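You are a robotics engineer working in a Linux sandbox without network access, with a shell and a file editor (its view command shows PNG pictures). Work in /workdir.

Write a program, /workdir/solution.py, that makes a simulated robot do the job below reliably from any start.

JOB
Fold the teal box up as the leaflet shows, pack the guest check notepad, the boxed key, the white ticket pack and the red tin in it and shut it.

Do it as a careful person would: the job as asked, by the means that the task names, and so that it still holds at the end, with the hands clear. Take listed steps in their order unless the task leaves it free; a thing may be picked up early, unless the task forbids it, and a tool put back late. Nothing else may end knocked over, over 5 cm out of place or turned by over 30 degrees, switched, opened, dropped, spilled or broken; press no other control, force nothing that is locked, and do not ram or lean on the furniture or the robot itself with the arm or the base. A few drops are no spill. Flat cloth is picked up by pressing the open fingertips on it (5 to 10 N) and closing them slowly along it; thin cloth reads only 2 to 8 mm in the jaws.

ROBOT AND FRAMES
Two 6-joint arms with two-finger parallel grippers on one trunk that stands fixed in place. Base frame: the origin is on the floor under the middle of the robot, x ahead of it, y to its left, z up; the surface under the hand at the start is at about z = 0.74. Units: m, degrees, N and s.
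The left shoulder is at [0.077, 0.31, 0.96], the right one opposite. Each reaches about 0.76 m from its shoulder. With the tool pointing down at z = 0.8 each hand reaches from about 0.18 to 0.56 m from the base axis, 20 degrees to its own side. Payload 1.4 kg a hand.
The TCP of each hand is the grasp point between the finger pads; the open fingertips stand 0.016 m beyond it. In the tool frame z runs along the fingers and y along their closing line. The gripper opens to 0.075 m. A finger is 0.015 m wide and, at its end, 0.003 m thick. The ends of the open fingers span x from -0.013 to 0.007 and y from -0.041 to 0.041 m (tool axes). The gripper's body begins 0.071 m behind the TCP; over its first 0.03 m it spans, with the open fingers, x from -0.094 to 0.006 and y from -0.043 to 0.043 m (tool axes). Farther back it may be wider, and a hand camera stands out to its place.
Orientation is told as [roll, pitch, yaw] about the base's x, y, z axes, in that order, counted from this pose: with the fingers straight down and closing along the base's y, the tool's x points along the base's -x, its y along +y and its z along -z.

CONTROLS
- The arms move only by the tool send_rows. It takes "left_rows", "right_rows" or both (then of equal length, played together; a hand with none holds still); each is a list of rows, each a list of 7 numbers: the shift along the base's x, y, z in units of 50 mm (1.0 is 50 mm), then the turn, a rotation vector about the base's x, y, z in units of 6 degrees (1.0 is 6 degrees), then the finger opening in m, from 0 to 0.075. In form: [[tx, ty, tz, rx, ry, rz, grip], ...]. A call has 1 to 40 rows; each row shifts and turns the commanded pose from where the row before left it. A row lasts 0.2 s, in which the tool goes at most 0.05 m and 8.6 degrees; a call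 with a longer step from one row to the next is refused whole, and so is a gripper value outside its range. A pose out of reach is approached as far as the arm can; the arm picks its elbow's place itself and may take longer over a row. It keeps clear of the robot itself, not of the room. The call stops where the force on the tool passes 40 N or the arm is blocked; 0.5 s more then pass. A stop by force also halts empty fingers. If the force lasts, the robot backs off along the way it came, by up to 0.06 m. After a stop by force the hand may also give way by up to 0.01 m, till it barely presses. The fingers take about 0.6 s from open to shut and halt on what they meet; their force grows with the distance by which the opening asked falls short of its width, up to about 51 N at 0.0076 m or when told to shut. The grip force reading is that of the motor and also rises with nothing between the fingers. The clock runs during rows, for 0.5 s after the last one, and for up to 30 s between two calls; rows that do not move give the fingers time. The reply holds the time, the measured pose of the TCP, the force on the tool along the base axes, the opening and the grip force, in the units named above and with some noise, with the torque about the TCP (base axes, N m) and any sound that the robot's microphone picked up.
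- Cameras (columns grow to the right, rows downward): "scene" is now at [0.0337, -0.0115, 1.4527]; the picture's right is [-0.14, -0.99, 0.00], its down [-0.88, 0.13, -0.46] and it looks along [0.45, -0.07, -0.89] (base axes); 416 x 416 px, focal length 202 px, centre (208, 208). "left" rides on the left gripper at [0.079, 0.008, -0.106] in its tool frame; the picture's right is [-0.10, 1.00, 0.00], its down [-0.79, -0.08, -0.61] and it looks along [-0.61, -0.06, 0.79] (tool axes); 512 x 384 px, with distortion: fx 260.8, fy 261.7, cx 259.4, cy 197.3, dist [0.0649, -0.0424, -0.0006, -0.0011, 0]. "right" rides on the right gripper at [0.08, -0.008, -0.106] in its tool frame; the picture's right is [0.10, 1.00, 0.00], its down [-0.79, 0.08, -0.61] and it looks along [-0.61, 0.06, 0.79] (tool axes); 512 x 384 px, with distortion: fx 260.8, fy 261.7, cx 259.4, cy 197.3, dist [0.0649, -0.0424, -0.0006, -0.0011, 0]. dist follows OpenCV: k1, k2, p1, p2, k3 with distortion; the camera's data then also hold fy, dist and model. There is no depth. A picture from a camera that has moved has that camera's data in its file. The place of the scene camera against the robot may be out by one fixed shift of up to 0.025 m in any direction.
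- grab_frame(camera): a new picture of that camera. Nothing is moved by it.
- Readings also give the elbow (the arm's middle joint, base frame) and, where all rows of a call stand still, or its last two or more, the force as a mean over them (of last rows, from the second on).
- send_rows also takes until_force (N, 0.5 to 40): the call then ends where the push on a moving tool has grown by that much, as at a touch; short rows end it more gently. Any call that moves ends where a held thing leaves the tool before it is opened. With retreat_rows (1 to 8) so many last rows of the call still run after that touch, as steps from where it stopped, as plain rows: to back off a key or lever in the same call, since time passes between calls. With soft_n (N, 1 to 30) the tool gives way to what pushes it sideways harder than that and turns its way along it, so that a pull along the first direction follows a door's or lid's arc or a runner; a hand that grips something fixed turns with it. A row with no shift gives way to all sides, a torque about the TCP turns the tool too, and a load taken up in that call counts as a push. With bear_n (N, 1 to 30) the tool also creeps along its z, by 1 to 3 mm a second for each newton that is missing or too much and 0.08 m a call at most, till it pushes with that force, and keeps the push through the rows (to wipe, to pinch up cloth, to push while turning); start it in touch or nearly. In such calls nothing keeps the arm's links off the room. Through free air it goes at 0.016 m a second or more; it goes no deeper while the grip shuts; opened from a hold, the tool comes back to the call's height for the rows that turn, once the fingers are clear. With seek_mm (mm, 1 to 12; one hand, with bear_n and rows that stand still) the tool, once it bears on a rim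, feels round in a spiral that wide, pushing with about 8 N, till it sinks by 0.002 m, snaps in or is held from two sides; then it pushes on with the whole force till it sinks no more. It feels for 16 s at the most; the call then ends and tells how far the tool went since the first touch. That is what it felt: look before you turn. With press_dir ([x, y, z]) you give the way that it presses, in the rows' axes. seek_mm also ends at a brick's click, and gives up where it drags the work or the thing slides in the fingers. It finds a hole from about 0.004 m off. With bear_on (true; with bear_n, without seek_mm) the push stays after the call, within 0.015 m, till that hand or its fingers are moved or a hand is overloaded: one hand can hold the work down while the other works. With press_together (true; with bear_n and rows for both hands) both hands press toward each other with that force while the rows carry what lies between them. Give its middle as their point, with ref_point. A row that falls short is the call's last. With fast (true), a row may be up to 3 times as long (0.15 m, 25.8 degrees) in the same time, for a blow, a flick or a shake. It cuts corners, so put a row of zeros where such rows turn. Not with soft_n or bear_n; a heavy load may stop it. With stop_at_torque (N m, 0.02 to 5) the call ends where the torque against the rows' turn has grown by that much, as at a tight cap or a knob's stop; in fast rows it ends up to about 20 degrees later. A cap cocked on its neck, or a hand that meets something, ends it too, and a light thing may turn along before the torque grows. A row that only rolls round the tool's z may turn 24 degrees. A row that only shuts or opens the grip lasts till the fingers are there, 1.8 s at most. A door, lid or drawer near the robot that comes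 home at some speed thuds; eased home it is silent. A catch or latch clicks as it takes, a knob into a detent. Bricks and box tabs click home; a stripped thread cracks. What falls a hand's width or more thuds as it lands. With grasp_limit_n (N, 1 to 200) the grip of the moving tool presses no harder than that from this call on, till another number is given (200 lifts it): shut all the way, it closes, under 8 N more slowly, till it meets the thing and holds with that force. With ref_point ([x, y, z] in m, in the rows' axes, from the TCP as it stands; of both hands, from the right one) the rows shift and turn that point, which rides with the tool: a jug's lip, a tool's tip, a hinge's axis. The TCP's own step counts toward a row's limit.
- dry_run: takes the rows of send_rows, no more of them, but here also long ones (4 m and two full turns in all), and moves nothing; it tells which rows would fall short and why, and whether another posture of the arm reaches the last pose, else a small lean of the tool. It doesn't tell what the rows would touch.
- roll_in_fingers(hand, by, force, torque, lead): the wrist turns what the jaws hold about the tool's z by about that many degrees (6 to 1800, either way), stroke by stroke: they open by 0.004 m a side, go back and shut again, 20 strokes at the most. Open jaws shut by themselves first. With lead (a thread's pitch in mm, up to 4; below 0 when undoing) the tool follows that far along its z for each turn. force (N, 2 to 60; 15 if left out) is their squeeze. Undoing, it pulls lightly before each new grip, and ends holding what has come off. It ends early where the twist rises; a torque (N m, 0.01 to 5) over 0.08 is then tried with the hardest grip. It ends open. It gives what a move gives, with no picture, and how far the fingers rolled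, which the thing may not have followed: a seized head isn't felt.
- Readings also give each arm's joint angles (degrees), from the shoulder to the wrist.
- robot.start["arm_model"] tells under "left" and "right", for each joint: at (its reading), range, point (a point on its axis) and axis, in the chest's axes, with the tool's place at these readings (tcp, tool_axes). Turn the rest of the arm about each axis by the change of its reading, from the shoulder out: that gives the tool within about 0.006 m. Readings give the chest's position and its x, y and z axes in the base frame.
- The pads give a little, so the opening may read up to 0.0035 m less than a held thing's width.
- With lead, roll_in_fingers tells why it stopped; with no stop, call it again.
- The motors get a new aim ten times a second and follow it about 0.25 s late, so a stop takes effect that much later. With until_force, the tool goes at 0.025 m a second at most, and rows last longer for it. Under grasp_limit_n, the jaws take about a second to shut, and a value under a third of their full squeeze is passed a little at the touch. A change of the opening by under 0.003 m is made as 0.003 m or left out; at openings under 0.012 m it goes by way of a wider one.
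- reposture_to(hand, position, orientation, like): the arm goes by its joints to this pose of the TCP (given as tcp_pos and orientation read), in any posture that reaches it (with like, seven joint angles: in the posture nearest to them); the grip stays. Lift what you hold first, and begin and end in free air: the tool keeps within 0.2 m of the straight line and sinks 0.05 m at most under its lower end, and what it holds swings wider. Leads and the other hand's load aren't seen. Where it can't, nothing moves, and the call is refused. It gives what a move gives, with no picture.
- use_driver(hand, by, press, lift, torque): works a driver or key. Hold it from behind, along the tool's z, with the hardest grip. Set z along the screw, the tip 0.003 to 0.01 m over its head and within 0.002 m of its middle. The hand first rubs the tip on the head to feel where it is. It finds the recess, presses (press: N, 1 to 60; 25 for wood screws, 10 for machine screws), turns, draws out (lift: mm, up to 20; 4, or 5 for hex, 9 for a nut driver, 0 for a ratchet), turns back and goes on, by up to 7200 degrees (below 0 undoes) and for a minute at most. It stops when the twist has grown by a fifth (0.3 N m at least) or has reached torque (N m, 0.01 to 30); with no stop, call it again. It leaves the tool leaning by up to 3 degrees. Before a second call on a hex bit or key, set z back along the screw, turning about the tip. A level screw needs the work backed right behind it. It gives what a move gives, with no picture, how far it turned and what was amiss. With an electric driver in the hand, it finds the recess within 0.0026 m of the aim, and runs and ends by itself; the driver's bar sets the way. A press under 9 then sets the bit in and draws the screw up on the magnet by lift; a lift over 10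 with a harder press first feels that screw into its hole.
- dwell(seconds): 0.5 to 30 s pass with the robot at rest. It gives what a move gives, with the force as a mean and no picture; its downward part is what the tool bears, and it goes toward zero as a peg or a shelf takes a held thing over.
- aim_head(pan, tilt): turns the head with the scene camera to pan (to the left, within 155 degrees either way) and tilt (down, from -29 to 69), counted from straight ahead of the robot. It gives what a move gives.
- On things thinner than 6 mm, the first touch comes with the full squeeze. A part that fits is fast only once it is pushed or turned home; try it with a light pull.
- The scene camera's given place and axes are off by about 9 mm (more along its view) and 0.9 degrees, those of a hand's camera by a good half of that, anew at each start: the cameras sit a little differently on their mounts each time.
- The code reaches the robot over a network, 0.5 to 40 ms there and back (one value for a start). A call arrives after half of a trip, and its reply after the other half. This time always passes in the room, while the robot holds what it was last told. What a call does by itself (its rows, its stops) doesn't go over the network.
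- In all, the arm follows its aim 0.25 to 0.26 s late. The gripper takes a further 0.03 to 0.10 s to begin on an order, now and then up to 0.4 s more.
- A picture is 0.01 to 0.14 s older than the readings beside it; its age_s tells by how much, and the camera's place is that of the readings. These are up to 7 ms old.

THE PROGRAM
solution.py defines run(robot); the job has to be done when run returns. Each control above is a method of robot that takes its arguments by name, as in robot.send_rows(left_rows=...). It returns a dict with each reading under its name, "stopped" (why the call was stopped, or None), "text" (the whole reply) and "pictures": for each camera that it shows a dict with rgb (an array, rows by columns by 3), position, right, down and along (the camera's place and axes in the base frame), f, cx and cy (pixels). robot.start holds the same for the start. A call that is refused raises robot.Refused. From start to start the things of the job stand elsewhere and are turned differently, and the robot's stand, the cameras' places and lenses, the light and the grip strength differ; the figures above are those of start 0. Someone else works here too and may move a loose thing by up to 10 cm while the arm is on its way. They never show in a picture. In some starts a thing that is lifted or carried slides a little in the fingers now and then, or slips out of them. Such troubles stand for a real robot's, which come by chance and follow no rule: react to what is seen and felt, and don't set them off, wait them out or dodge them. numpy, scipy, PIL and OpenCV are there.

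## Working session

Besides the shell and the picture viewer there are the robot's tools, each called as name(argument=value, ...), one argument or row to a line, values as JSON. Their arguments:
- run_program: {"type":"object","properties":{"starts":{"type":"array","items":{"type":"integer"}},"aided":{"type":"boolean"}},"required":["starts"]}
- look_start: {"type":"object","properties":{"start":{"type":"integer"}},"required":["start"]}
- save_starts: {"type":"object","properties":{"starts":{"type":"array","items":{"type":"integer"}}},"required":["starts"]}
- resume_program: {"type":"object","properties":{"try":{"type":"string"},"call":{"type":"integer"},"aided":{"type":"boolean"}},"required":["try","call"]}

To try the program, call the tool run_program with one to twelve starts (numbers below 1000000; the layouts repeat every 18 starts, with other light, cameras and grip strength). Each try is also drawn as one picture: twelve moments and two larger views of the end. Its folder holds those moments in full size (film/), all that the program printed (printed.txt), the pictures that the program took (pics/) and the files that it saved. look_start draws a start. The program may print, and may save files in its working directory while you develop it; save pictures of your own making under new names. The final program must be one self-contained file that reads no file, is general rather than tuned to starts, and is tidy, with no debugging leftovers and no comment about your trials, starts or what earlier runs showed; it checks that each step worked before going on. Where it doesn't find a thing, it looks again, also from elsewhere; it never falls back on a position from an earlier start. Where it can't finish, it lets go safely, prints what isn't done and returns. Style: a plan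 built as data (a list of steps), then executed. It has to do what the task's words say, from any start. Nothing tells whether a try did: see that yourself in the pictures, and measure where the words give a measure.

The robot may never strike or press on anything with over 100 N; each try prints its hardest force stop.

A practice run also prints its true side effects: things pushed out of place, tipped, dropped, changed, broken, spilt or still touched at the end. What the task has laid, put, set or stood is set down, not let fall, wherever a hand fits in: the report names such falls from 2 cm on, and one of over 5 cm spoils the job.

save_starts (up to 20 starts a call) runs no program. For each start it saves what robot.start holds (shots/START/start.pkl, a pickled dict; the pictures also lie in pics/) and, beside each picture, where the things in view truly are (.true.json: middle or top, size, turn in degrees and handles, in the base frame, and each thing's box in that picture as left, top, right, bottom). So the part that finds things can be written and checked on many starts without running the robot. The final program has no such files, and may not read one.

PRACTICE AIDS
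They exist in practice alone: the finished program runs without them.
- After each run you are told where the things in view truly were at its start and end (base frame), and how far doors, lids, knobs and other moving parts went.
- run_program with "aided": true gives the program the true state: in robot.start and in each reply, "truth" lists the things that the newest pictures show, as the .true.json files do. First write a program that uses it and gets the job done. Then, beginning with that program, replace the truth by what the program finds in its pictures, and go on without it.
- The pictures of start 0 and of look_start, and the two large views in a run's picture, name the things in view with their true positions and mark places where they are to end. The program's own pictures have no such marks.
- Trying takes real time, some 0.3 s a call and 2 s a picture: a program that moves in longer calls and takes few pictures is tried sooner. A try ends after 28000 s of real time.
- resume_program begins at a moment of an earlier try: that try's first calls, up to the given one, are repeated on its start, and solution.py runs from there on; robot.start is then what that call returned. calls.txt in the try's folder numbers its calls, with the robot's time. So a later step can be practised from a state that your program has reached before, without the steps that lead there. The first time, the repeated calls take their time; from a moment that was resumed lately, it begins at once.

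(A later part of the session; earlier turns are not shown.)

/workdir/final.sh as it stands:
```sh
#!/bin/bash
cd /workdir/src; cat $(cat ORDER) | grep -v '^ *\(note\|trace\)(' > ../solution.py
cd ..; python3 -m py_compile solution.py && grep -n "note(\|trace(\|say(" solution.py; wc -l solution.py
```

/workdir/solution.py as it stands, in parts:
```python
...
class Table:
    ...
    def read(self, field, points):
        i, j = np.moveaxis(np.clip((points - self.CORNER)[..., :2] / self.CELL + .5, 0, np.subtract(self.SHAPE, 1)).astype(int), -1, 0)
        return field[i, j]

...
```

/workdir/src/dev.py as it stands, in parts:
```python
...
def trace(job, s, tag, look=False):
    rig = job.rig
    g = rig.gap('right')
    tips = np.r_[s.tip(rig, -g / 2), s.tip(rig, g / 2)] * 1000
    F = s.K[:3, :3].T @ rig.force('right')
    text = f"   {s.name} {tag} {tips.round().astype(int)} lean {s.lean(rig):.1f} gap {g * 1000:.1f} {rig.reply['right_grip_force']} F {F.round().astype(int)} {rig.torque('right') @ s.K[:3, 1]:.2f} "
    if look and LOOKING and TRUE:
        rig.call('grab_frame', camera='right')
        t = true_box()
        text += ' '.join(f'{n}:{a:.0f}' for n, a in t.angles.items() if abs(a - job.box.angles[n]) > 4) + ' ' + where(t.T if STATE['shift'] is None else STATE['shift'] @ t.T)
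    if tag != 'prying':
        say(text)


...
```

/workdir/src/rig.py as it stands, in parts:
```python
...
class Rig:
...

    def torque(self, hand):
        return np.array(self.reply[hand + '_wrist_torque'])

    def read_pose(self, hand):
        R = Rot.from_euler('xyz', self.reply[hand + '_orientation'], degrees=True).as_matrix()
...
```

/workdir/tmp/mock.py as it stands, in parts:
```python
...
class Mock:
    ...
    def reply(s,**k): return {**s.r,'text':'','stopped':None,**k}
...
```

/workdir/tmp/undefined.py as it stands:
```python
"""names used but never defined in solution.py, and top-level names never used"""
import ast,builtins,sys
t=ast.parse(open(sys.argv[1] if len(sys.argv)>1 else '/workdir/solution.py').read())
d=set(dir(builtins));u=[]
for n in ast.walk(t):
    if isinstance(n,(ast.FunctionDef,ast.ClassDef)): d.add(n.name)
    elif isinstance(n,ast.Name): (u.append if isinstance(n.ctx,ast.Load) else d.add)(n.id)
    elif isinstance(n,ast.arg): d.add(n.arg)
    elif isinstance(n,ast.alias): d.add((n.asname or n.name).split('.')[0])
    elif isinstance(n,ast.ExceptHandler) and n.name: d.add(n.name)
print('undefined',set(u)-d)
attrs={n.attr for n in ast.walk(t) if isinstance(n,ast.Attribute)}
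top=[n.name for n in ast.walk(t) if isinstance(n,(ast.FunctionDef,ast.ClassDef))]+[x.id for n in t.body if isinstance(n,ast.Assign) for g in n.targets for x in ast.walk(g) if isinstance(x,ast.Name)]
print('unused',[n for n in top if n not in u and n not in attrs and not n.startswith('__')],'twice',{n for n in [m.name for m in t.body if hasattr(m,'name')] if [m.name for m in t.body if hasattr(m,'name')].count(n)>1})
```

```bash
cd /workdir && python3 - <<'P'
import re
p='src/rig.py'; s=open(p).read()
s=s.replace("""    def torque(self, hand):
        return np.array(self.reply[hand + '_wrist_torque'])

""","")
open(p,'w').write(s)
p='src/dev.py'; s=open(p).read()
s=s.replace("rig.torque('right') @ s.K[:3, 1]","np.array(rig.reply['right_wrist_torque']) @ s.K[:3, 1]")
open(p,'w').write(s)
P
./final.sh; python3 tmp/undefined.py; sed -n 1130,1480p solution.py
```

```text
2400 solution.py
undefined set()
unused ['run'] twice set()
        """Places for the box on the free part of the table."""
        front = self.rig.table.front
        places = np.array([level(x, y, yaw) for x in np.arange(front + .06, front + .28, .015)
                           for y in np.arange(-.46, -.15, .02) for yaw in yaws])
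        return places[self.lying_room(places) > 0]

    def outlines_at(self, places):
        return [self.box.at(T).corners(n) for T in places for n in NAMES]

    def rims_at(self, places):
        return apply_all(places @ inv(self.box.T), rim_points(self.box)[::3])

    def lying_room(self, places):
        """By how many millimetres the box would keep off the obstacles at these places, and far enough on the table.
        With its lid in the air it rests on the back of its floor alone, which then may hardly jut over the edge."""
        table, jut = self.rig.table, .04 if self.box.angles['back'] < 10 else .01
        floor = apply_all(places @ inv(self.box.T), self.box.corners('floor'))
        return 1000 * np.min([table.clearance(self.rims_at(places)).min(1) - .008, table.inset(floor).min(1) + jut, self.off_beam(places)], 0)

    def off_beam(self, places):
        """How far what stands up of the box would keep from the beam that carries the arms."""
        rims = self.rims_at(places)
        return np.where(rims[..., 2] > TABLE + .025, rims[..., 0] - BEAM[:, 0].max() - .015, 1).min(1)

    def loose_things(self):
        """The things that are not in the box."""
        return {name: T for name, T in self.things.items() if not inside(self.box, T)}

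    def without(self, name):
        """The job as it would stand if a thing were not there."""
        job = copy.copy(self)
        job.things = {other: T for other, T in self.things.items() if other != name}
        return job

    def off_things(self, points):
        """How far points keep from the loose things."""
        table = self.rig.table
        return table.read(table.distance([footprint(name, T) for name, T in self.loose_things().items()]), points)


def slide_path(start, goal):
    """The box's places on a straight slide. It turns so that its lid never points away from the robot."""
    first, last = ((yaw_of(T) + 80) % 360 - 80 for T in (start, goal))
    count = int(max(abs(last - first) / 8, np.linalg.norm(goal[:3, 3] - start[:3, 3]) / .03)) + 2
    return np.array([level(x, y, yaw) for x, y, yaw in np.linspace([*start[:2, 3], first], [*goal[:2, 3], last], count)])


@functools.lru_cache(1)
def raised_lid(box):
    return rim_points(box, ('lid', 'flap', 'wing-', 'wing+'), .06)


def handle_ways(box, sides=SIDES):
    """A side wall is held leaning out a little: pushed in, it would stay so and be in the way of the lid's wing."""
    for name, slant, flip in itertools.product(sides, (0, 15, -15), (1, -1)):
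        if box.angles[name] > 60:
            s = Stance(box, name, 0, slant, flip)
            poses = [s.pose(-2.5, (.001, up)) for up in (.03, .11)]
            yield Way(s, 'right', poses, abs(slant) / 5, clear_of(raised_lid(box), poses, .056))


def slide(job, goal, sides=SIDES):
    """Takes the box by a side wall and slides it to a place, or as far toward it as one grip allows."""
    rig, path = job.rig, slide_path(job.box.T, goal)
    rig.park('left')
    clear_away(job, job.outlines_at(path))
    moves = path @ inv(job.box.T)
    merits = {way: np.minimum.accumulate(job.merit(way, moves)) for way in handle_ways(job.box, sides)}
    count = max((np.sum(merit > -50) for merit in merits.values()), default=0)
    if count < 2 and job.brought:
        raise Failed('no hand gets at a side wall')
    if count < 2:
        return nudge(job, (goal - job.box.T)[:3, 3])
    way = max(merits, key=lambda way: merits[way][count - 1])
    rig.travel({'right': way.poses[1]}, grip={'right': .056}, height=TABLE + .19, rest=1)
    job.observe('right')
    way.how.anchor(job.box)
    job.right([way.how.pose(-2.5, (.001, .03))], step=.025, rest=1)
    job.right(gap=0, grasp_limit_n=200, rest=2)
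    if not job.holds_card():
        raise Failed('the side wall is not between the fingers')
    job.right(moves[1:count] @ way.poses[0], step=.015, turn=4, rest=2)
    job.shift_box(path[count - 1])
    rig.make_up('right', moves[count - 1] @ way.poses[0])
    job.right(gap=.035, rest=1)
    job.right([moves[count - 1] @ way.poses[1]], rest=2)
    job.observe('right')


def nudge(job, shift):
    """Shifts a box that has no wall to take it by, with the fingertips pressed on its floor."""
    rig, ways = job.rig, []
    for x, y, spin in itertools.product((0, -.04, .04, -.07, .07), (0, -.04, .04), (0, 90, -90)):
        point = apply(job.box.T, [x, y, CARD])
        T = tip_pose(leaning('right', point, 0, 0, spin), point)
        ways.append(Way(T, 'right', [T, shifted(T, shift), shifted(T, .07 * EZ)], 50 * np.hypot(x, y),
                        clear_of(rim_points(job.box, above=.008), [T], .03), [point], 12))
    T = job.choose(ways, 'the box to shift it')
    rig.travel({'right': shifted(T, .015 * EZ)}, grip={'right': .03})
    job.right([T], step=.006)
    job.right([loaded('right', T, -9 * EZ)], step=.015, rest=1)
    job.right([loaded('right', shifted(T, share * shift), 4 * unit(shift) - 9 * EZ) for share in np.linspace(0, 1, 6)], step=.012, rest=2)
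    job.shift_box(shifted(job.box.T, (rig.pose('right') - T)[:3, 3] * (1, 1, 0)))
    job.right([shifted(rig.pose('right'), z * EZ) for z in (0, .07)], rest=1)
    job.observe('right')


def arrange(job, *needs, aside=0):
    """Sees to it that the box lies where each need, a list of ways, can be met well, with no thing in the way.
    Aside tells how much it counts that the box leaves the table between the arms free."""
    origin, needs = inv(job.box.T), [[way for way in need if way.room > 0] for need in needs]
    if not all(needs):
        raise Failed('the card leaves the hand no room')

    def worth(places):
        merit = np.min([np.max([job.merit(way, places @ origin) for way in need], 0) for need in needs], 0)
        rims = job.rims_at(places)
        hindrance = 5 * (job.off_things(rims).min(1) < .015) + aside * np.maximum(rims[..., 1].max(1) + .15, 0)
        return np.minimum(merit, 9) + np.clip(job.lying_room(places), -20, 15) / 5 - hindrance - 50 * (job.off_beam(places) < -.01)

    has_handle = any(handle_ways(job.box))
    if worth(job.box.T[None]) < (9 if has_handle else -5):
        places = job.places(range(-30, 46, 5) if has_handle else [yaw_of(job.box.T)])
        worths = worth(places)
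        for least in (2.5, 5, 7, 9, 12):
            moves = inv(job.box.T) @ places
            effort = 8 * np.linalg.norm(moves[:, :2, 3], axis=1) + np.arccos(np.clip(moves[:, 0, 0], -1, 1))
            gains = worths - worth(job.box.T[None]) - effort
            if gains.max(initial=0) < least:
                break
            slide(job, places[gains.argmax()])
    clear_away(job, job.outlines_at([job.box.T]))


def turn_lid_left(job):
    """A box that lies with its lid to the right is first turned crosswise, with the lid toward the robot."""
    for _ in range(3):
        if abs(yaw_of(job.box.T)) < 105:
            return
        places = job.places([90])
        rooms = [min(job.lying_room(slide_path(job.box.T, place)[2:]).min(), 15) for place in places]
        inset = job.rig.table.inset(places[:, :3, 3])
        slide(job, places[np.argmax(rooms - 100 * abs(inset - .14) - 40 * abs(places[:, 1, 3] + .28))])
    raise Failed('the box would not turn round')


EARS = ('front ear+', 'back ear+', 'back ear-', 'front ear-')
HEEL = np.array([-.06, 0, -.055])

# For each kind of panel: where along its crease it may be taken, and how far the hand leans over with it.
# The flap is left well short of square, since its spring against the front wall is what keeps the lid shut.
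FOLDS = {'side': ((0, -.02, .02), 32), 'inner': ((0, -.015, .015, -.034, .034), 0),
         'wing': ((.215, .205, .225), 32), 'flap': ((0, .02, -.02, .04), 16)}
PIN = (-.04, CARD / 2)
SWEEP = np.linspace((2, .064), (38, .037), 9)
SQUEEZE = (.031, .026, .021, .017, .013, .009)
PINCHED = .017
PRESS = 21
EAR_BEND = 153

# How the front wall stands after it was pulled up, after the inner wall was rolled but did not hold, and when it is locked.
RAISED = {'front': 50, 'top': 2, 'inner': 46}
SPRUNG = {'front': 51, 'top': 22, 'inner': 68}, {'front': 53, 'top': 46, 'inner': 64}
LOCKED = {'front': 90, 'top': 88, 'inner': 92, 'front ear-': 90, 'front ear+': 90, 'side-': 89, 'side+': 89}


def set_after(bend):
    """The angle that a crease springs back to after it was held bent that far."""
    return .635 * bend - 6.3


def panel_ways(box, name, pry_lean=30, also=lambda s: []):
    places, lean = FOLDS[name.rstrip('+-')]
    others = rim_points(box, [n for n in NAMES if name not in carried_by(n)], .012)
    for along, slant, flip in itertools.product(places, (0, -15, 15, -30, 30), (1, -1)):
        s = Stance(box, name, along, slant, flip)
        wide = [s.pose(-2, (.025, 0)), s.pose(pry_lean, (-.01, 0), -OPEN / 2), s.pose(0, (.025, .07))]
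        narrow = [s.pose(lean, polar(.035, 90 + lean)), s.pose(0, (0, .11))]
        if lean > 20:
            wide.append(s.pose(0, PIN, -OPEN / 2))
            narrow.append(s.pose(SWEEP[-1][0], PIN, -PINCHED / 2))
        room = min(clear_of(others, wide, OPEN), clear_of(others, narrow, .018))
        yield Way(s, 'right', wide + narrow + also(s), abs(slant) / 3 + 30 * abs(along - places[0]), room,
                  [s.point((-.002, 0)), s.point((.063, 0))], PRESS)


def hover(job, s):
    job.rig.travel({'right': s.pose(0, (.025, .07))}, grip={'right': OPEN}, height=TABLE + .14, rest=2)
    job.observe('right')
    s.anchor(job.box)


def take_stance(job, name, ways):
    """Hovers over a panel, with the box laid anew if it lies badly for that."""
    for _ in range(3):
        if max(job.merit(way)[0] for way in ways(job.box)) < -50:
            arrange(job, ways(job.box))
        before = job.box.T
        way = job.best(ways(job.box), f'the {name}')
        hover(job, way.how)
        if job.merit(way, (job.box.T @ inv(before))[None])[0] > -50:
            return way.how
    raise Failed(f'the box does not stay where a hand gets at the {name}')


def plant(job, s, x, gap, lean):
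    """Brings the inner fingertip to just over the card at a place. Gives the place that has to be aimed at for that."""
    aim = x
    for _ in range(3):
        job.right([s.pose(lean, (aim, .012), -gap / 2)], gap)
        job.right([s.pose(lean, (aim, .003), -gap / 2)], step=.006, rest=1)
        miss = s.tip(job.rig, -gap / 2)[0] - x
        if abs(miss) < .003:
            break
        aim -= .8 * miss
    return aim


def check_footing(job, s, lean=0):
    rig = job.rig
    if abs(s.tip(rig, -rig.gap('right') / 2)[1] - CARD) > .008 or abs(s.lean(rig) - lean) > 5:
        raise Failed(f'the fingertips found no level footing at the {s.name}')


def pry(job, s, most):
    """Bends a flat panel up a little: one fingertip holds the card down, the other lifts the panel by its cut edge.
    Tells how far the hand leant with the edge still on the fingertip."""
    rig, inside = job.rig, .014
    wide = min(OPEN, s.length + inside + .008)
    aim = plant(job, s, -inside, wide, -1.5)
    job.right([s.pressing(force, -1.5, (aim, CARD / 2), -wide / 2, (0, -s.flip * wide / 4, TIP)) for force in (3, 16)], step=.025, rest=1)
    check_footing(job, s)
    job.right(gap=0, grasp_limit_n=8, rest=3)
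    gap, held, lag = rig.gap('right'), 0, 0
    place = (s.tip(rig, -gap / 2)[0], CARD / 2)
    stages = [[0, 2], [4], [8, 12], [16, 20, 24], *np.array_split(np.arange(27, most + 1, 3), most // 20)]
    for leans, limit in zip(stages, (9, 10, 12, 11, 10, 11)):
        job.right([s.pressing(PRESS, lean + lag, place, -gap / 2) for lean in leans], grasp_limit_n=limit, turn=8.4)
        if rig.gap('right') < s.length - .012 or rig.reply['stopped']:
            break
        if rig.gap('right') > s.length - .009 and rig.reply['right_grip_force'] > 3:
            held = s.lean(rig)
        lag = np.clip(lag + .5 * (leans[-1] - s.lean(rig)), 0, 4)
    lean, place = s.lean(rig), (s.tip(rig, -rig.gap('right') / 2)[0], CARD / 2)
    easing = [s.pressing(force, share * lean, place, -OPEN / 2) for force, share in ((10, .8), (5, .6), (2, .4), (0, .2))]
    job.right(easing + [s.pose(0, (place[0], z), -OPEN / 2) for z in (.01, .06)], OPEN, rest=1)
    return held


def climb(job, s):
    """Shuts the jaws on a panel that stands up a little, rising with it till it is upright between them."""
    start = job.box.angles[s.name]
    depth = s.length * np.sin(np.radians(min(start + 2, 22))) + .001
    stages = [(gap, np.degrees(np.arctan2(depth, gap))) for gap in (s.length - .008, .036, .028, .021, .015, .009, 0)]
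    path, gaps = zip(*[(s.pressing(6 * (start < 30), 0, polar(s.length, angle) - (0, depth), gap / 2), gap)
                       for gap, angle in stages if angle > min(start, 85) - 8])
    if start < 30:
        aim = plant(job, s, -.010, OPEN, -1)
        job.right([s.pressing(5, -1, (aim, CARD / 2), -OPEN / 2)], step=.008, rest=1)
        check_footing(job, s)
    else:
        out, up = polar(s.length, start)
        job.right([s.pose(0, (out / 2, z)) for z in (.07, up - depth)], out + .028, step=.02, rest=1)
    job.right(path[:1] * 4, gaps[0] + np.linspace(.0105, 0, 4), grasp_limit_n=200, rest=2)
    job.right(path[1:] or path, gaps[1:] or gaps, rest=1)
    for limit in (45, 200):
        job.right(gap=0, grasp_limit_n=limit)
    return job.holds_card() and s.tip(job.rig)[1] > s.length / 2


def take_panel(job, name, ways, pry_lean=30):
    """Ends with the panel upright between the jaws, and gives the hand's stance."""
    for _ in range(12):
        s = take_stance(job, name, ways)
        if job.box.angles[name] < 10:
            job.expect({}, {name: 15}, {name: 32}, {name: 50})
            if pry(job, s, pry_lean) > pry_lean - 9:
                job.expect({name: 13}, {name: 30})
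        elif climb(job, s):
            return s
        else:
            job.right([s.pose(0, (.025, .06))], OPEN, rest=2)
            job.expect({name: 5}, {name: 35}, {name: 55})
    raise Failed(f'the fingers did not get hold of the {name}')


def bend(job, s, lean, seconds, result):
    """Leans over with the panel in the jaws, holds it there a while, and lets it spring back to the result."""
    x, radius = s.tip(job.rig)
    s.K = s.K @ frame(None, [x, 0, 0])
    job.expect({s.name: result}, {s.name: result - 25}, {s.name: 15})
    job.right([s.pressing(6, tilt, polar(radius, 90 + tilt)) for tilt in np.linspace(0, lean, 6)[1:]], rest=2)
    job.rig.call('dwell', seconds=seconds)
    if job.holds_card() and s.lean(job.rig) > lean - 8:
        job.expect({})
    job.right([s.pose(tilt, polar(radius, 90 + tilt)) for tilt in np.linspace(lean, 0, 5)[1:]])
    job.right([s.pose(0, polar(radius, angle)) for angle in (86, 80)], .03, rest=1)
    job.right([s.pose(0, (.01, .08))], rest=2)


def overbend(job, s):
    """One fingertip pins the card down while the other sweeps the panel over, so far that it springs back to square.
    Tells whether the panel was felt to come to its stop."""
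    rig, (leans, gaps) = job.rig, SWEEP.T
    job.right([s.pose(0, (-.03, up), -OPEN / 2) for up in (.07, .028)], OPEN, step=.025)
    pin = np.array([plant(job, s, PIN[0], gaps[0], leans[0]), CARD / 2])
    job.right([s.pressing(force, leans[0], pin, -gaps[0] / 2) for force in (3, 18)], step=.02, rest=1)
    check_footing(job, s, leans[0])
    path = [s.pressing(PRESS, lean, pin, -gap / 2) for lean, gap in SWEEP]
    steady, met = job.right(path, gaps, rest=1, grasp_limit_n=200), False
    for gap in SQUEEZE:
        if steady and not met:
            steady = job.right([s.pressing(PRESS, leans[-1], pin, -PINCHED / 2)], gap, rest=1)
            met = rig.reply['right_grip_force'] > 1.8 and rig.call('dwell', seconds=1)['right_grip_force'] > 1.3
    if steady:
        rig.call('dwell', seconds=10)
        job.right(path[::-2], gaps[::-2], turn=8.4)
    job.right([s.pose(0, pin + (0, up), -gaps[0] / 2) for up in (.003, .01, .09)], gaps[0], step=.025, rest=2)
    return steady and met


def fold_panel(job, name):
    """Folds up a side, a wing or the flap."""
    def ways(box):
        return panel_ways(box, name)

    _, lean = FOLDS[name.rstrip('+-')]
    bent = set_after(90 + lean)
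    wanted = bent if name == 'flap' else 87 if name in SIDES else 92
    if job.box.angles[name] >= wanted - 10 and not job.doubts:
        return
    arrange(job, ways(job.box))
    job.rig.park('left')
    if job.box.angles[name] < 50:
        bend(job, take_panel(job, name, ways), lean, 8 if wanted == bent else 1, bent)
    for tries in range(5):
        s = take_stance(job, name, ways)
        leans_out = name != 'flap' and tries < 3 and job.measured[name] < wanted - 3.5
        if job.box.angles[name] >= wanted - 10 and not leans_out:
            return
        if job.box.angles[name] < 50 or tries == 4:
            break
        job.expect({name: 76})
        if overbend(job, s):
            job.expect({name: wanted}, {name: 64})
    raise Failed(f'the {name} did not stay up')


def fold_side(job, count):
    """Folds up the side that is easier to get at, unless that many are up. The first is the handle by which the box is slid."""
    order = sorted(SIDES, key=lambda n: -job.box.angles[n] - max(job.merit(way)[0] for way in panel_ways(job.box, n)))
```

```bash
cd /workdir && sed -n 1480,1800p solution.py
```

```text
    order = sorted(SIDES, key=lambda n: -job.box.angles[n] - max(job.merit(way)[0] for way in panel_ways(job.box, n)))
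    fold_panel(job, order[count - 1])


def loosen_inner_wall(job):
    """Bends the inner wall up a little while no ears stand in the hand's way. A slanted hand seldom pries it that far."""
    def ways(box):
        for way in panel_ways(box, 'inner', 39):
            way.cost += abs(way.how.slant) / 3
            yield way

    if job.box.angles['inner'] < 28:
        arrange(job, ways(job.box))
        bend(job, take_panel(job, 'inner', ways, 39), 0, 2, 44)
        job.observe('right')
    if job.box.angles['inner'] < 28:
        raise Failed('the inner wall did not stay up')


def hold_ways(box):
    """The left hand's fingertips on the far end of the blank, clear of the right arm at the back ears."""
    stands = list(itertools.product((-.03, .03), (.26, .30), (30, 40, 20), (-90, -60, 60, 90)))
    points = apply(box.T, np.array([(x, y, CARD) for x, y, _, _ in stands]))
    poses = [tip_pose(leaning('left', point, pitch, 0, spin), point) for point, (_, _, pitch, spin) in zip(points, stands)]
    rooms = arms_apart(poses, [T for name in ('back ear-', 'back ear+') for way in ear_ways(box, name)[::2] for T in way.poses])
    for (x, _, pitch, spin), point, T, room in zip(stands, points, poses, rooms):
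        yield Way(T, 'left', [T], abs(pitch - 30) / 10 + abs(abs(spin) - 90) / 30 + (x > 0) + max(35 - room, 0) / 3, rests=[point], force=18)


def hold_down(job):
    """The left hand pins the lid to the table, unless it does so already."""
    rig = job.rig
    if rig.pose('left')[2, 3] > TABLE + .03 or rig.force('left')[2] < 8:
        T = job.choose(hold_ways(job.box), 'the lid')
        rig.travel({'left': shifted(T, .015 * EZ)}, grip={'left': 0}, height=TABLE + .10)
        rig.move({'left': [T]}, step=.006)
        rig.move({'left': [loaded('left', T, -18 * EZ)]}, step=.02, rest=1)


def ear_pose(box, name, angle, flip):
    K = crease_frame(box.bent({PANELS[name][0]: 89}), name, np.sign(PANELS[name][3][0, 0]) * (HX + .033))
    out, top = K[:3, :3] @ rot(EY, -angle) @ EX, K[:3, 1] * np.sign(K[2, 1])
    return tip_pose(axes(-top, flip * out), K[:3, 3] + out * (.035 + .004 * flip))


def raised(T, lean):
    """The right hand lifted off a pose, and leaning back toward its shoulder so as to reach that far."""
    axis = np.cross(unit((T[:3, 3] - joint_lines('right')[0][0]) * (1, 1, 0)), EZ)
    return shifted(about(axis, apply(T, TIP * EZ), lean) @ T, .06 * EZ)


def ear_ways(box, name):
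    ways = []
    for flip, lean in itertools.product((1, -1), (0, 12)):
        poses = [ear_pose(box, name, angle, flip) for angle in (0, 45, 90, EAR_BEND)]
        ways.append(Way((flip, lean), 'right', poses + [raised(T, lean) for T in poses[::2]], lean / 8))
    return ways


def fold_ear(job, name):
    """An ear has to spring back no farther than square, or it jams on the wall that comes up against it."""
    rig, wanted = job.rig, set_after(EAR_BEND)
    flip, lean = job.choose(ear_ways(job.box, name), f'the {name}')
    start = job.box.angles[name]

    def poses(*angles):
        return [ear_pose(job.box, name, angle, flip) for angle in angles]

    rig.travel({'right': raised(*poses(start), lean)}, grip={'right': .045}, height=TABLE + .10, rest=2)
    job.observe('right')
    job.right([raised(*poses(start), lean), *poses(start)], step=.03, rest=1)
    job.right(gap=0, grasp_limit_n=200, rest=2)
    if not job.holds_card():
        raise Failed(f'the {name} is not between the fingers')
    job.expect({name: wanted}, {name: 45}, {name: 10})
    job.right(poses(*np.linspace(start, EAR_BEND, 20)[1:]), turn=8.4, rest=1)
    rig.call('dwell', seconds=8)
    if not job.holds_card():
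        raise Failed(f'the {name} slipped out of the fingers')
    job.expect({})
    job.right(poses(*np.linspace(EAR_BEND, wanted, 9)[1:]), turn=8.4, rest=1)
    job.right(gap=.025, rest=1)
    job.right([raised(*poses(wanted), lean)])


def fold_ears(job):
    ears = [name for name in EARS if job.box.angles[name] < 60]
    arrange(job, hold_ways(job.box), *(ear_ways(job.box, name) for name in ears))
    hold_down(job)
    for name in ears:
        fold_ear(job, name)


def on_inner(front, inner, radius):
    """The place that far up the inner wall, with both walls' angles counted from the table."""
    return polar(WALL + .0044, front) + polar(radius, inner)


def raise_ways(box):
    def upright(s):
        return [Stance(box, 'front', s.along, s.slant, s.flip).pose(55, on_inner(88, 145, .038))]

    return panel_ways(box, 'inner', 0, upright)


def raise_front(job):
    """Pulls the front wall upright by the inner wall; both spring back half way."""
    s = job.choose(raise_ways(job.box), 'the inner wall')
    hover(job, s)
    if not climb(job, s):
        raise Failed('the fingers did not get hold of the inner wall')
    radius = s.tip(job.rig)[1]
    s = Stance(job.box, 'front', s.along, s.slant, s.flip)
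    job.expect(RAISED, {'front': 20}, {'front': 0})
    way = [(5, 92), (15, 100), (30, 112), (45, 124), (60, 134), (75, 141), (88, 145)]
    job.right([s.pressing(polar(-3, f) + polar(f / 70, f + 90), w - 90, on_inner(f, w, radius)) for f, w in way], rest=2)
    job.rig.call('dwell', seconds=4)
    job.right([s.pose(w - 90, on_inner(f, w, radius)) for f, w in ((70, 122), (50, 100))])
    job.right(gap=.025, rest=1)
    job.right([s.pose(10, on_inner(50, 100, .075)), s.pose(0, (.03, .15))], rest=2)
    job.observe('right')
    if job.box.angles['front'] < 28:
        raise Failed('the front wall did not come up')


def ridge_stance(box, flip):
    """The jaws astride the front wall, so slanted that the heel of the hand comes down on its ridge."""
    return Stance(box, 'front', .055 * flip, 25 * flip, flip)


def ridge_ways(box):
    return [Way(flip, 'right', [ridge_stance(box, flip).pose(0, (0, z)) for z in (0, .09)], flip > 0) for flip in (1, -1)]


def roll_ways(box):
    for way in ridge_ways(box):
        s = Stance(box, 'front', .025 * way.how, 0, way.how)
        yield Way(s, 'right', [*way.poses, s.pose(-35, (.07, .09)), s.pose(-45, (-.015, .06)), s.pose(0, (0, .02))], way.cost)


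def roll_inner(job, s):
    """Pushes the front wall up against the ears and wipes the inner wall over them, till the double wall is between the jaws."""
    front, inner, gap = job.box.angles['front'], sum(job.box.angles[n] for n in ('front', 'top', 'inner')), .045

    def pushing(share, clear):
        f, w = front + share * (88 - front), inner + share * (148 - inner)
        return s.pose(-35, on_inner(f, w, .030) + polar(clear, w - 90), -gap / 2)

    job.rig.travel({'right': shifted(pushing(0, .018), .02 * EZ)}, grip={'right': gap})
    job.right([pushing(0, .018)], step=.025)
    job.right([pushing(share, .004) for share in np.linspace(0, 1, 5)], step=.012, rest=1)
    for angle, radius, force in ((160, .033, 1), (180, .036, 2), (200, .039, 3), (220, .042, 5), (235, .044, 6), (250, .045, 6), (260, .046, 5), (270, .047, 4)):
        tip = np.array([-.002, WALL + .003]) + polar(radius, angle) + polar(.002, angle - 90)
        lean, place, gap = s.spanning(tip, (.003, min(.046, tip[1])))
        job.right([s.pressing(force, lean, place)], gap if angle < 270 else 0, step=.01, rest=1, grasp_limit_n=200)
    if not job.holds_card(.003, .010) or s.tip(job.rig)[1] > .046:
        raise Failed('the inner wall did not roll over the ears')


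def press_ridge(job, s, x, inward, force, lean=0, height=.018):
    place = np.array([x, .058]) - polar(.058 - height, 90 + lean)
    job.right([s.pressing((-inward, -force), lean, place, spot=HEEL)], step=.01, turn=5, rest=2)


def press_home(job, s, x):
    """Squeezes the double wall lightly and presses it down with the heel of the hand, so that its tabs go into the floor."""
    press_ridge(job, s, x, 0, 0, 0, .022)
    for limit in (12, 8):
        job.right(gap=0, grasp_limit_n=limit, rest=2)
    for inward, down in ((0, 8), (0, 15), (0, 28), (6, 30)):
        press_ridge(job, s, x, inward, down)
    job.right(gap=0, grasp_limit_n=200, rest=2)
    job.right([s.pose(0, (x, .03))], .02, rest=2)


def leave_front(job, s):
    job.right([s.pose(0, (-.002, z)) for z in (.045, .06, .09)], OPEN, step=.02, rest=2)
    job.observe('right')


def lock_inner(job, s):
    """Flattens the ridge with the heel of the hand and presses the wall home, till its tabs have clicked."""
    rig = job.rig
    x, clicks = s.tip(rig)[0], rig.clicks
    job.right([s.pose(0, (x, .028))], .020, rest=1)
    s = ridge_stance(job.box, s.flip)
    press_ridge(job, s, x + .002, 0, 0, -3, .03)
    for force in (25, 28, 30):
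        press_ridge(job, s, x + .002, 0, 12, -3)
        press_ridge(job, s, x + .002, 6, force, -3)
        press_home(job, s, x)
        if rig.clicks >= clicks + 2:
            job.expect(LOCKED, *SPRUNG)
            break
    leave_front(job, s)


def fold_front(job):
    """Front wall up, inner wall rolled over the ears and clicked into the floor."""
    if job.doubts:
        s = ridge_stance(job.box, job.choose(ridge_ways(job.box), 'the front wall'))
        job.rig.travel({'right': s.pose(0, (-.002, .10))}, grip={'right': OPEN}, height=TABLE + .14, rest=2)
        job.observe('right')
    if job.box.angles['front'] > 80:
        return
    flat = job.box.angles['front'] < 28
    arrange(job, hold_ways(job.box), roll_ways(job.box), *([raise_ways(job.box)] if flat else []))
    hold_down(job)
    if flat:
        raise_front(job)
    s = job.choose(roll_ways(job.box), 'the front wall')
    job.expect({}, *SPRUNG, RAISED, LOCKED)
    roll_inner(job, s)
    lock_inner(job, s)
    if job.box.angles['front'] < 80:
        raise Failed('the inner wall did not click home')


def tipped(box, angle):
    return box.T @ about(-EX, (0, HY, CARD / 2), angle) @ inv(box.T)


def tip_ways(box):
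    lid = rim_points(box, ('lid', 'flap', 'wing-', 'wing+'))
    for slant, flip, most in itertools.product((0, -15, 15), (1, -1), (85, 75)):
        s = Stance(box, 'front', 0, slant, flip)
        T = s.pose(0, (-.002, .032))
        poses = [tipped(box, angle) @ T for angle in np.linspace(0, most, 5)]
        after = [shifted(T, .06 * EZ), ridge_stance(box, flip).pose(0, (0, 0))]
        yield Way((s, most), 'right', poses + after, (85 - most) / 3 + abs(slant) / 5, clear_of(lid, poses, .006),
                  [apply(box.T, (x, HY, 0)) for x in (-.05, .05)])


def fold_back(job):
    """Creases the back wall by tipping the tray over toward the lid, which the table holds back."""
    rig = job.rig
    if job.box.angles['back'] > 18:
        return
    arrange(job, tip_ways(job.box))
    s, most = job.choose(tip_ways(job.box), 'the front wall')
    rig.travel({'right': s.pose(0, (-.002, .09))}, grip={'right': .035}, height=TABLE + .12, rest=1)
    job.observe('right')
    s.anchor(job.box)
    job.right([s.pose(0, (-.002, z)) for z in (.09, .032)], step=.03, rest=1)
    job.right(gap=0, grasp_limit_n=200, rest=2)
    if not job.holds_card(.003, .009):
        raise Failed('the front wall is not between the fingers')
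    T = rig.pose('right')
    path = [tipped(job.box, angle) @ T for angle in np.linspace(0, most, 13)]
    job.expect({'back': .55 * most - 14}, {'back': 0})
    job.right([loaded('right', P, -1.5 * EZ) for P in path[1:]], step=.01, turn=4, rest=1)
    rig.call('dwell', seconds=10)
    job.right(path[-2::-1], step=.02, rest=1)
    x = s.tip(rig)[0]
    job.right(gap=.015, rest=2)
    s = ridge_stance(job.box, s.flip)
    press_ridge(job, s, x, 0, 0, 0, .032)
    press_home(job, s, x)
    leave_front(job, s)
    if job.box.angles['back'] < 18:
        raise Failed('the back wall did not come up')


# Where the things go: two on the floor of the box, the small ones on top of them.
SLOTS = {NOTEPAD: (0, .033, CARD), KEY: (0, -.025, CARD), TICKETS: (0, -.025, CARD + THICK), TIN: (0, .033, CARD + THICK)}
LONG = (NOTEPAD, KEY)


def top_points(name):
    length, width = SIZES[name]
    return block(np.linspace(-.5, .5, int(length / .01) + 2) * length, np.linspace(-.5, .5, 4) * width, (THICK,))


def inside(box, T):
    x, y, _ = apply(inv(box.T), T[:3, 3])
    return box.angles['front'] > 80 and abs(x) < HX and abs(y) < HY


def stowed(box, name, T):
    """Whether a thing lies in the tray and leaves room for the wings and the flap."""
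    x, y, _ = apply(inv(box.T) @ T, top_points(name)).T
    return inside(box, T) and abs(x).max() < .092 and -.061 < y.min() and y.max() < HY + .004


def juts(box, name, T):
    """Whether a long thing in the tray reaches beyond a side wall."""
    return name in LONG and inside(box, T) and abs(apply(inv(box.T) @ T, top_points(name))[:, 0]).max() > HX + .01


def propped(view, mat, box, name, T):
    """Where a thing lies that seems to pass through a side wall: that end of it is up on the wall's rim."""
    side, slope = np.sign(apply(inv(box.T), T[:3, 3])[0]), SIZES[name][0] - .012
    rim = box.T @ frame(rot(EY, -side * np.degrees(np.arcsin(WALL / slope))), (side * HX, 0, WALL))
    ramp, view = rim @ frame(None, side * (.012 - SIZES[name][0] / 2) * EX), copy.copy(view)
    view.T = inv(ramp) @ view.T
    T, _ = find_thing(view, mat, box.at(inv(ramp) @ box.T), name, np.zeros(3), .045, lambda points: 9 * (abs(points[..., 0]) > .025))
    return ramp @ shifted(T, -.005 * EZ)


def search(job, name, view, middle, span):
    """The best match for a thing, and its score: on the table near a point, or in the tray once it has been brought there."""
    table, mat, box = job.rig.table, job.mats[view.camera], job.box

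    def in_tray(points):
        return (abs(apply(inv(box.T), points)[..., :2]) < (HX - .012, HY - .012)).all(-1) & (box.angles['front'] > 80)

    def off_table(points):
        return 9 * ((table.inset(points) < -.005) | (points[..., 0] > .78) | in_tray(points)) + .4 * table.read(table.clutter, points)

    finds = [find_thing(view, mat, box, name, np.array([*middle[:2], TABLE]), span, off_table)]
    if name in job.brought:
        T, score = find_thing(view, mat, box, name, box.T[:3, 3] + SLOTS[name][2] * EZ, HX, lambda points: 9 * ~in_tray(points) - .25)
        finds.append((propped(view, mat, box, name, T) if juts(box, name, T) else T, score))
    return max(finds, key=lambda find: find[1])


def spot(job, name, camera):
    """Looks for a thing about where it should be. Notes where it is, and tells whether it was seen."""
    T, score = search(job, name, job.rig.look(camera), job.things[name][:3, 3], .12)
    if score > .7:
        job.things[name] = T
```

```bash
cd /workdir && sed -n 1800,2120p solution.py
```

```text
        job.things[name] = T
    return score > .7


def overviews(rig):
    """Pictures of the whole table: from the head, then from the hands."""
    for pan, tilt in HEAD_POSES:
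        rig.aim_head(pan, tilt)
        yield rig.look('scene')
    for hand, y in (('left', .15), ('right', -.2)):
        for x, lean in ((.36, 0), (.46, 25)):
            rig.travel({hand: frame(leaning(hand, (x, y), lean, 0, 0), (x, y, 1.0))}, grip={hand: OPEN}, rest=2)
            yield rig.look(hand)
        rig.park(hand)


def locate(job, name):
    """Finds a thing anywhere on the table, looking from one place after the other till it is sure."""
    job.rig.park(*HANDS)
    finds = []
    for view in overviews(job.rig):
        finds.append(search(job, name, view, (.48, -.08), .42))
        if finds[-1][1] > 1.05:
            break
    job.rig.park(*HANDS)
    job.rig.aim_head(*HEAD_POSES[0])
    T, score = max(finds, key=lambda find: find[1])
    if score < .8:
        raise Failed(f'the {name} was not found')
    job.things[name] = T


def grip_ways(name, hand):
    """The ways to take a thing across its width, in its own frame."""
    spare = max(SIZES[name][0] / 2 - .022, 0)
    for slant, along, spin in itertools.product(range(-30, 31, 10), {0, -spare / 2, spare / 2}, range(0, 360, 30 if name == TIN else 180)):
        G = tip_pose(rot(EZ, spin) @ rot(EY, -slant) @ DOWN, [along, 0, .002 + .007 * np.sin(np.radians(abs(slant)))])
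        yield Way(slant, hand, [G, shifted(G, .06 * EZ)], abs(slant) / 5 + 200 * abs(along))


def drag_ways(job, name, shift):
    """The ways to hook the shut fingers over a thing's far edge and draw it along."""
    start, points = job.things[name], around(job, name)
    half = SIZES[name][0] / 2 if name == TIN else np.min(np.array(SIZES[name]) / 2 / (abs(unit(shift) @ start[:3, :2]) + 1e-6))
    for hand, beyond, lean, spin in itertools.product(HANDS, (.014, .007, .002), (10, 30, 42, 49, 55), (90, -90, 60, -60, 0)):
        point = start[:3, 3] - unit(shift) * (half + beyond) + (THICK - .6 * beyond) * EZ
        T = tip_pose(leaning(hand, point, lean, 0, spin), point)
        poses = [T, shifted(T, .04 * EZ), shifted(T, shift + beyond * unit(shift))]
        if job.rig.room(hand, np.array(poses), gap=0).min() > 0 and job.rig.table.inset(point) > .01:
            cost = lean / 15 - 600 * beyond + 4 * (abs(spin) == 60)
            yield Way(shift, hand, poses, cost, clear_of(points, [*poses, shifted(T, shift / 2)], 0), gap=0)


def around(job, name):
    """Points of the box and of the other things."""
    return np.vstack([rim_points(job.box, above=.008)] + [apply(T, top_points(n)) for n, T in job.things.items() if n != name])


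def taken_ground(job, name, outlines=()):
    """How far each place on the table is from the box, from the other things and from these outlines."""
    others = [footprint(n, T) for n, T in job.things.items() if n != name]
    return job.rig.table.distance([*job.outlines_at([job.box.T]), *others, *outlines])


def open_spots(job, name, margin, outlines=(), fineness=1):
    """Places on the table for a thing that keep off the box, off the other things and off these outlines."""
    table, step = job.rig.table, .025 / fineness
    spots = np.array([level(x, y, yaw) for x in np.arange(table.front + .04, .645 - step, step)
                      for y in np.arange(-.16, table.left - .03, step) for yaw in range(0, 360, 30 // fineness)])
    points = apply_all(spots, top_points(name))
    free = table.read(taken_ground(job, name, outlines), points).min(1) > margin
    return spots[free & (table.inset(points).min(1) > .015) & (table.clearance(points).min(1) > .02)]


def off_lid(job, place, way):
    """By how many millimetres more than it must the hand keeps off the raised lid on its way down to a thing."""
    return clear_of(raised_lid(job.box), [shifted(place @ way.poses[0], z * EZ) for z in (0, .03, .06)], OPEN) - 10


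def brushing(way):
    """By how many millimetres the fingers may push a wall of the box aside. Slanted back, they would come to rest on its rim."""
    return min(way.how / 2 + 9, 4)


def holds(job, name, start):
    """The ways to take a thing at a place, each with its merit."""
    points, in_box = around(job, name), inside(job.box, start)
    for way in (way for hand in HANDS for way in grip_ways(name, hand)):
        merit = job.merit(way, start[None])[0]
        if merit > -50:
            room = min(clear_of(points, start @ way.poses, opening(job, name)) + brushing(way) * in_box, off_lid(job, start, way))
            if room > 0:
                yield way, min(merit, room + 5)


def fits(job, name, way, goal):
    """Whether the hand has room to set a thing down at a goal."""
    poses = [shifted(goal @ way.poses[0], z * EZ) for z in (0, .03, .06)]
    return clear_of(around(job, name), poses, SIZES[name][1] + .006) + brushing(way) > 0 and off_lid(job, goal, way) > 0


def plan_carry(job, name, goals, worths):
    """The best way to carry a thing to one of the goals, and that goal; or None."""
    options = []
    for way, first in holds(job, name, job.things[name]) if len(goals) else ():
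        merits = np.minimum(job.merit(way, goals), first) + worths
        options += [(merits[k], way, goals[k]) for k in np.argsort(-merits)[:6] if merits[k] > -50]
    for merit, way, goal in sorted(options, key=lambda option: -option[0]):
        if fits(job, name, way, goal):
            return way, goal


def opening(job, name):
    """How wide the fingers open round a thing: in the box there is little room beside it."""
    return min(SIZES[name][1] + (.01 if inside(job.box, job.things[name]) else .024), OPEN)


def fly(job, hand, T, load=np.zeros((1, 3)), **options):
    """Takes a hand to a pose, as low as the box lets it. The load, as points in the tool frame, dips where the wrist tilts on the way."""
    rims = rim_points(job.box)
    track = np.array(job.rig.route(hand, T, TABLE + .07))[:, :2, 3]
    near = np.linalg.norm(rims[:, None, :2] - track, axis=2).min(1) < .13
    top = rims[near, 2].max(initial=TABLE + .025)
    dip = -(np.array(job.rig.route(hand, T, top + .09))[:, 2, :3] @ load.T).min()
    job.rig.travel({hand: T}, height=top + max(dip + .03, .05), rest=2, **options)


def approach(job, name, hand, T, gap):
    """Brings the hand over a thing and looks again. Gives how the thing lies against where it was thought to lie, or None
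    if it has gone. Where the head has twice seen it and the hand twice has not, the head is believed."""
    rig, before = job.rig, job.things[name]
    rig.park(*(other for other in HANDS if other != hand))
    fly(job, hand, T, grip={hand: gap})
    if not spot(job, name, hand):
        again = np.linalg.norm(job.missed.get(name, np.inf) - before[:3, 3]) < .015
        job.missed[name] = before[:3, 3]
        return (np.zeros(3), 0) if again else None
    change, job.things[name] = inv(before) @ job.things[name], before
    turn = 0 if name == TIN else (yaw_of(change) + 90) % 180 - 90
    if np.linalg.norm(change[:2, 3]) < .04 and abs(turn) < 15:
        return change[:3, 3], turn


def lower(job, hand, T, beyond):
    job.rig.move({hand: [shifted(T, .015 * EZ)]}, step=.025)
    job.rig.move({hand: [shifted(T, -beyond * EZ)]}, step=.006, rest=2)


def slid(job, name, way):
    """How far the hand's last picture shows a held thing to have slid along its length, if that is beyond doubt.
    The more the hand slants, the less the picture tells."""
    held = job.rig.pose(way.hand) @ inv(way.poses[0])
    T, score = find_thing(job.views[-1], job.mats[way.hand], job.box, name, held[:3, 3], SIZES[name][0] / 2,
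                          lambda points: 9 * (abs(apply(inv(held), points)[..., 1]) > .025))
    along = apply(inv(held), T[:3, 3])[0]
    return along * (abs(along) > .02 + .0005 * abs(way.how) and score > .55)


def set_down(job, name, way, goal):
    rig, hand, load = job.rig, way.hand, footprint(name, inv(way.poses[0]))
    fly(job, hand, goal @ way.poses[1], load)
    if inside(job.box, goal):
        job.brought.add(name)
        slot = inv(job.box.T) @ goal
        job.observe(hand)
        goal = job.box.T @ slot
        along = slid(job, name, way) if name in LONG else 0
        way = Way(way.how, hand, frame(None, -along * EX) @ way.poses)
        if rig.room(hand, goal @ way.poses).min() < 0 or along and not fits(job, name, way, goal):
            raise Failed(f'the hand does not get the {name} to its place')
        fly(job, hand, goal @ way.poses[1], load)
    if rig.gap(hand) < SIZES[name][1] - .006:
        return False
    T = goal @ way.poses[0]
    lower(job, hand, T, .006)
    rig.move({}, grip={hand: min(rig.gap(hand) + .009, OPEN)}, rest=1)
    job.things[name] = goal
    rig.move({hand: [shifted(T, z * EZ) for z in (.02, .09)]}, step=.03, rest=2)
    return spot(job, name, hand) and (stowed(job.box, name, job.things[name]) or not inside(job.box, goal))


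def carry(job, name, way, goal):
    """Picks a thing up and sets it down at the goal. Tells whether it is known where the thing lies afterwards."""
    rig, hand, width = job.rig, way.hand, SIZES[name][1]
    seen = approach(job, name, hand, job.things[name] @ way.poses[1], opening(job, name))
    if seen is None:
        return False
    (shift, turn), ahead = seen, unit(way.poses[0][:3, 0] * (1, 1, 0))
    doubtful = np.clip(np.dot(shift, ahead), *np.array([-.001, .001]) * abs(way.how))
    start = job.things[name] = job.things[name] @ frame(rot(EZ, turn), shift - doubtful * ahead)
    T = start @ way.poses[0]
    rig.move({hand: [shifted(T, .05 * EZ)]})
    lower(job, hand, T, .002)
    rig.move({}, grip={hand: 0}, grasp_limit_n=25, rest=2)
    if abs(rig.gap(hand) - width + .001) > .005:
        rig.move({}, grip={hand: opening(job, name)}, rest=1)
        return False
    try:
        return set_down(job, name, way, goal)
    except Failed:
        if abs(rig.gap(hand) - width + .001) < .005:
            set_down(job, name, way, start)
        raise


def plan_drag(job, name):
    """The way to draw a thing to where it is best gripped, or None."""
    table, start = job.rig.table, job.things[name]
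    goals = np.array([shifted(start, [*polar(far, bearing), 0]) for far in (.04, .07, .11, .15) for bearing in range(0, 360, 15)])
    swept = np.array([apply_all(start + share * (goals - start), top_points(name)) for share in np.linspace(0, 1, 6)])
    room = np.min([table.read(taken_ground(job, name), swept), table.clearance(swept), table.inset(swept) - .01], 0).min(2)
    off_box = table.read(table.distance(job.outlines_at([job.box.T])), swept[-1]).min(1)
    worths = np.max([job.merit(way, goals) for hand in HANDS for way in grip_ways(name, hand)], 0) + 300 * np.minimum(room[-1], .025)
    worths += 100 * np.minimum(off_box, .06) - 20 * np.linalg.norm((goals - start)[:, :2, 3], axis=1)
    free = np.flatnonzero((room.min(0) >= np.minimum(room[0], .012)) & (room[-1] > .012) & (worths > -50))
    options = [(job.merit(way)[0] + worths[k], way, k) for k in free[np.argsort(-worths[free])[:24]]
               for way in drag_ways(job, name, (goals[k] - start)[:3, 3])]
    gripped = functools.lru_cache(None)(lambda k: any(merit > 0 for _, merit in holds(job, name, goals[k])))
    return next((way for merit, way, k in sorted(options, key=lambda option: -option[0]) if merit > -50 and gripped(k)), None)


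def drag(job, name):
    """Draws a thing that no hand can grip to where one can. Each time that it stays behind, the fingers reach farther over it."""
    rig, start, way = job.rig, job.things[name], plan_drag(job, name)
    if way is None:
        raise Failed(f'no hand gets at the {name}')
    hand, ahead = way.hand, unit(way.how)
    seen = approach(job, name, hand, way.poses[1], .03)
    if seen is not None:
        in_vain = sum(np.linalg.norm((before - start)[:3, 3]) < .015 for before in job.dragged)
        job.dragged.append(start)
        T = shifted(way.poses[0], start[:3, :3] @ seen[0] / 2 - min(.005 * in_vain, .02) * ahead)
        rig.move({hand: [shifted(T, .02 * EZ)]}, grip={hand: 0}, grasp_limit_n=25, rest=1)
        rig.make_up(hand, shifted(T, .02 * EZ))
        rig.move({hand: [shifted(rig.target(hand), -.024 * EZ)]}, step=.006, rest=2)
        path = [loaded(hand, P, 2 * ahead - 5 * EZ) for P in np.linspace(T, shifted(way.poses[2], .01 * ahead), 6)]
        if rig.move({hand: path[:1]}, step=.008, rest=1):
            rig.move({hand: path[1:]}, step=.007, rest=2)
        rig.move({hand: [shifted(rig.pose(hand), z * EZ - .004 * ahead) for z in (.005, .07)]})
    return False


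def shift_thing(job, name, plan):
    """Carries a thing as planned, or with no plan draws it nearer; then makes sure where it is."""
    if not (carry(job, name, *plan) if plan else drag(job, name)):
        locate(job, name)
        job.observe()


def plan_aside(job, name, outlines):
    """How to carry a thing off these outlines: to a roomy place if there is one, else to a tight one; or None."""
    table = job.rig.table
    for margin, fineness in ((.018, 1), (.018, 2), (.008, 2)):
        spots = open_spots(job, name, margin, outlines, fineness)
        effort = 10 * np.linalg.norm((spots - job.things[name])[:, :2, 3], axis=1) + 50 * np.maximum(spots[:, 0, 3] - .46, 0)
        plan = plan_carry(job, name, spots, 60 * np.minimum(table.read(table.distance(outlines), spots[:, :3, 3]), .12) - effort)
        if plan:
            return plan


def make_way(job, name, outlines):
    """Sets aside another thing that takes up the only place for this one."""
    for other in job.loose_things().keys() - {name}:
        plan = plan_aside(job.without(other), name, outlines)
        wanted = plan and [*outlines, footprint(name, plan[1], .014)]
        if plan and plan_aside(job, other, wanted):
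            return clear_away(job, wanted, [other])


def clear_away(job, outlines, names=tuple(SLOTS)):
    """Sets aside those of these things that lie on any of the outlines or too near it."""
    table = job.rig.table
    swept = table.distance(outlines)

    def in_the_way(name):
        return name in job.loose_things() and table.read(swept, apply(job.things[name], top_points(name))).min() < .004

    for name in filter(in_the_way, names):
        locate(job, name)
        for _ in range(4):
            if in_the_way(name):
                plan = plan_aside(job, name, outlines)
                if plan is None:
                    make_way(job, name, outlines)
                shift_thing(job, name, plan or plan_aside(job, name, outlines))
        job.rig.park(*HANDS)
        job.observe()


def clear_lane(job, name):
    """Sets aside what lies between a thing and the middle of the table between the arms."""
    start = job.things[name]
    lane = [footprint(name, shifted(start, share * ((.38, .08, TABLE) - start[:3, 3])), .025) for share in np.linspace(0, 1, 9)]
    clear_away(job, lane, [other for other in SLOTS if other != name])


def slots(box, name):
    return np.array([box.T @ frame(rot(EZ, turn), SLOTS[name]) for turn in range(0, 360, 30 if name == TIN else 180)])


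def pack_ways(box, name):
    return [Way(way, 'right', slot @ way.poses, way.cost) for slot in slots(box, name) for way in grip_ways(name, 'right')]


def easy_ways(box):
    return [way for way in pack_ways(box, KEY) if way.cost < 3]


def lay_ready(job):
    """Lays the box where it can be both packed and shut."""
    arrange(job, easy_ways(job.box), shut_ways(job.box), brace_ways(job.box), aside=40)


def slide_aside(job, _):
    arrange(job, easy_ways(job.box), aside=200)


def relay_spots(job, name):
    """Places between the arms, and how well the right hand gets a thing from each of them into the box."""
    spots = open_spots(job, name, .035)
    spots = spots[spots[:, 1, 3] < .13]
```

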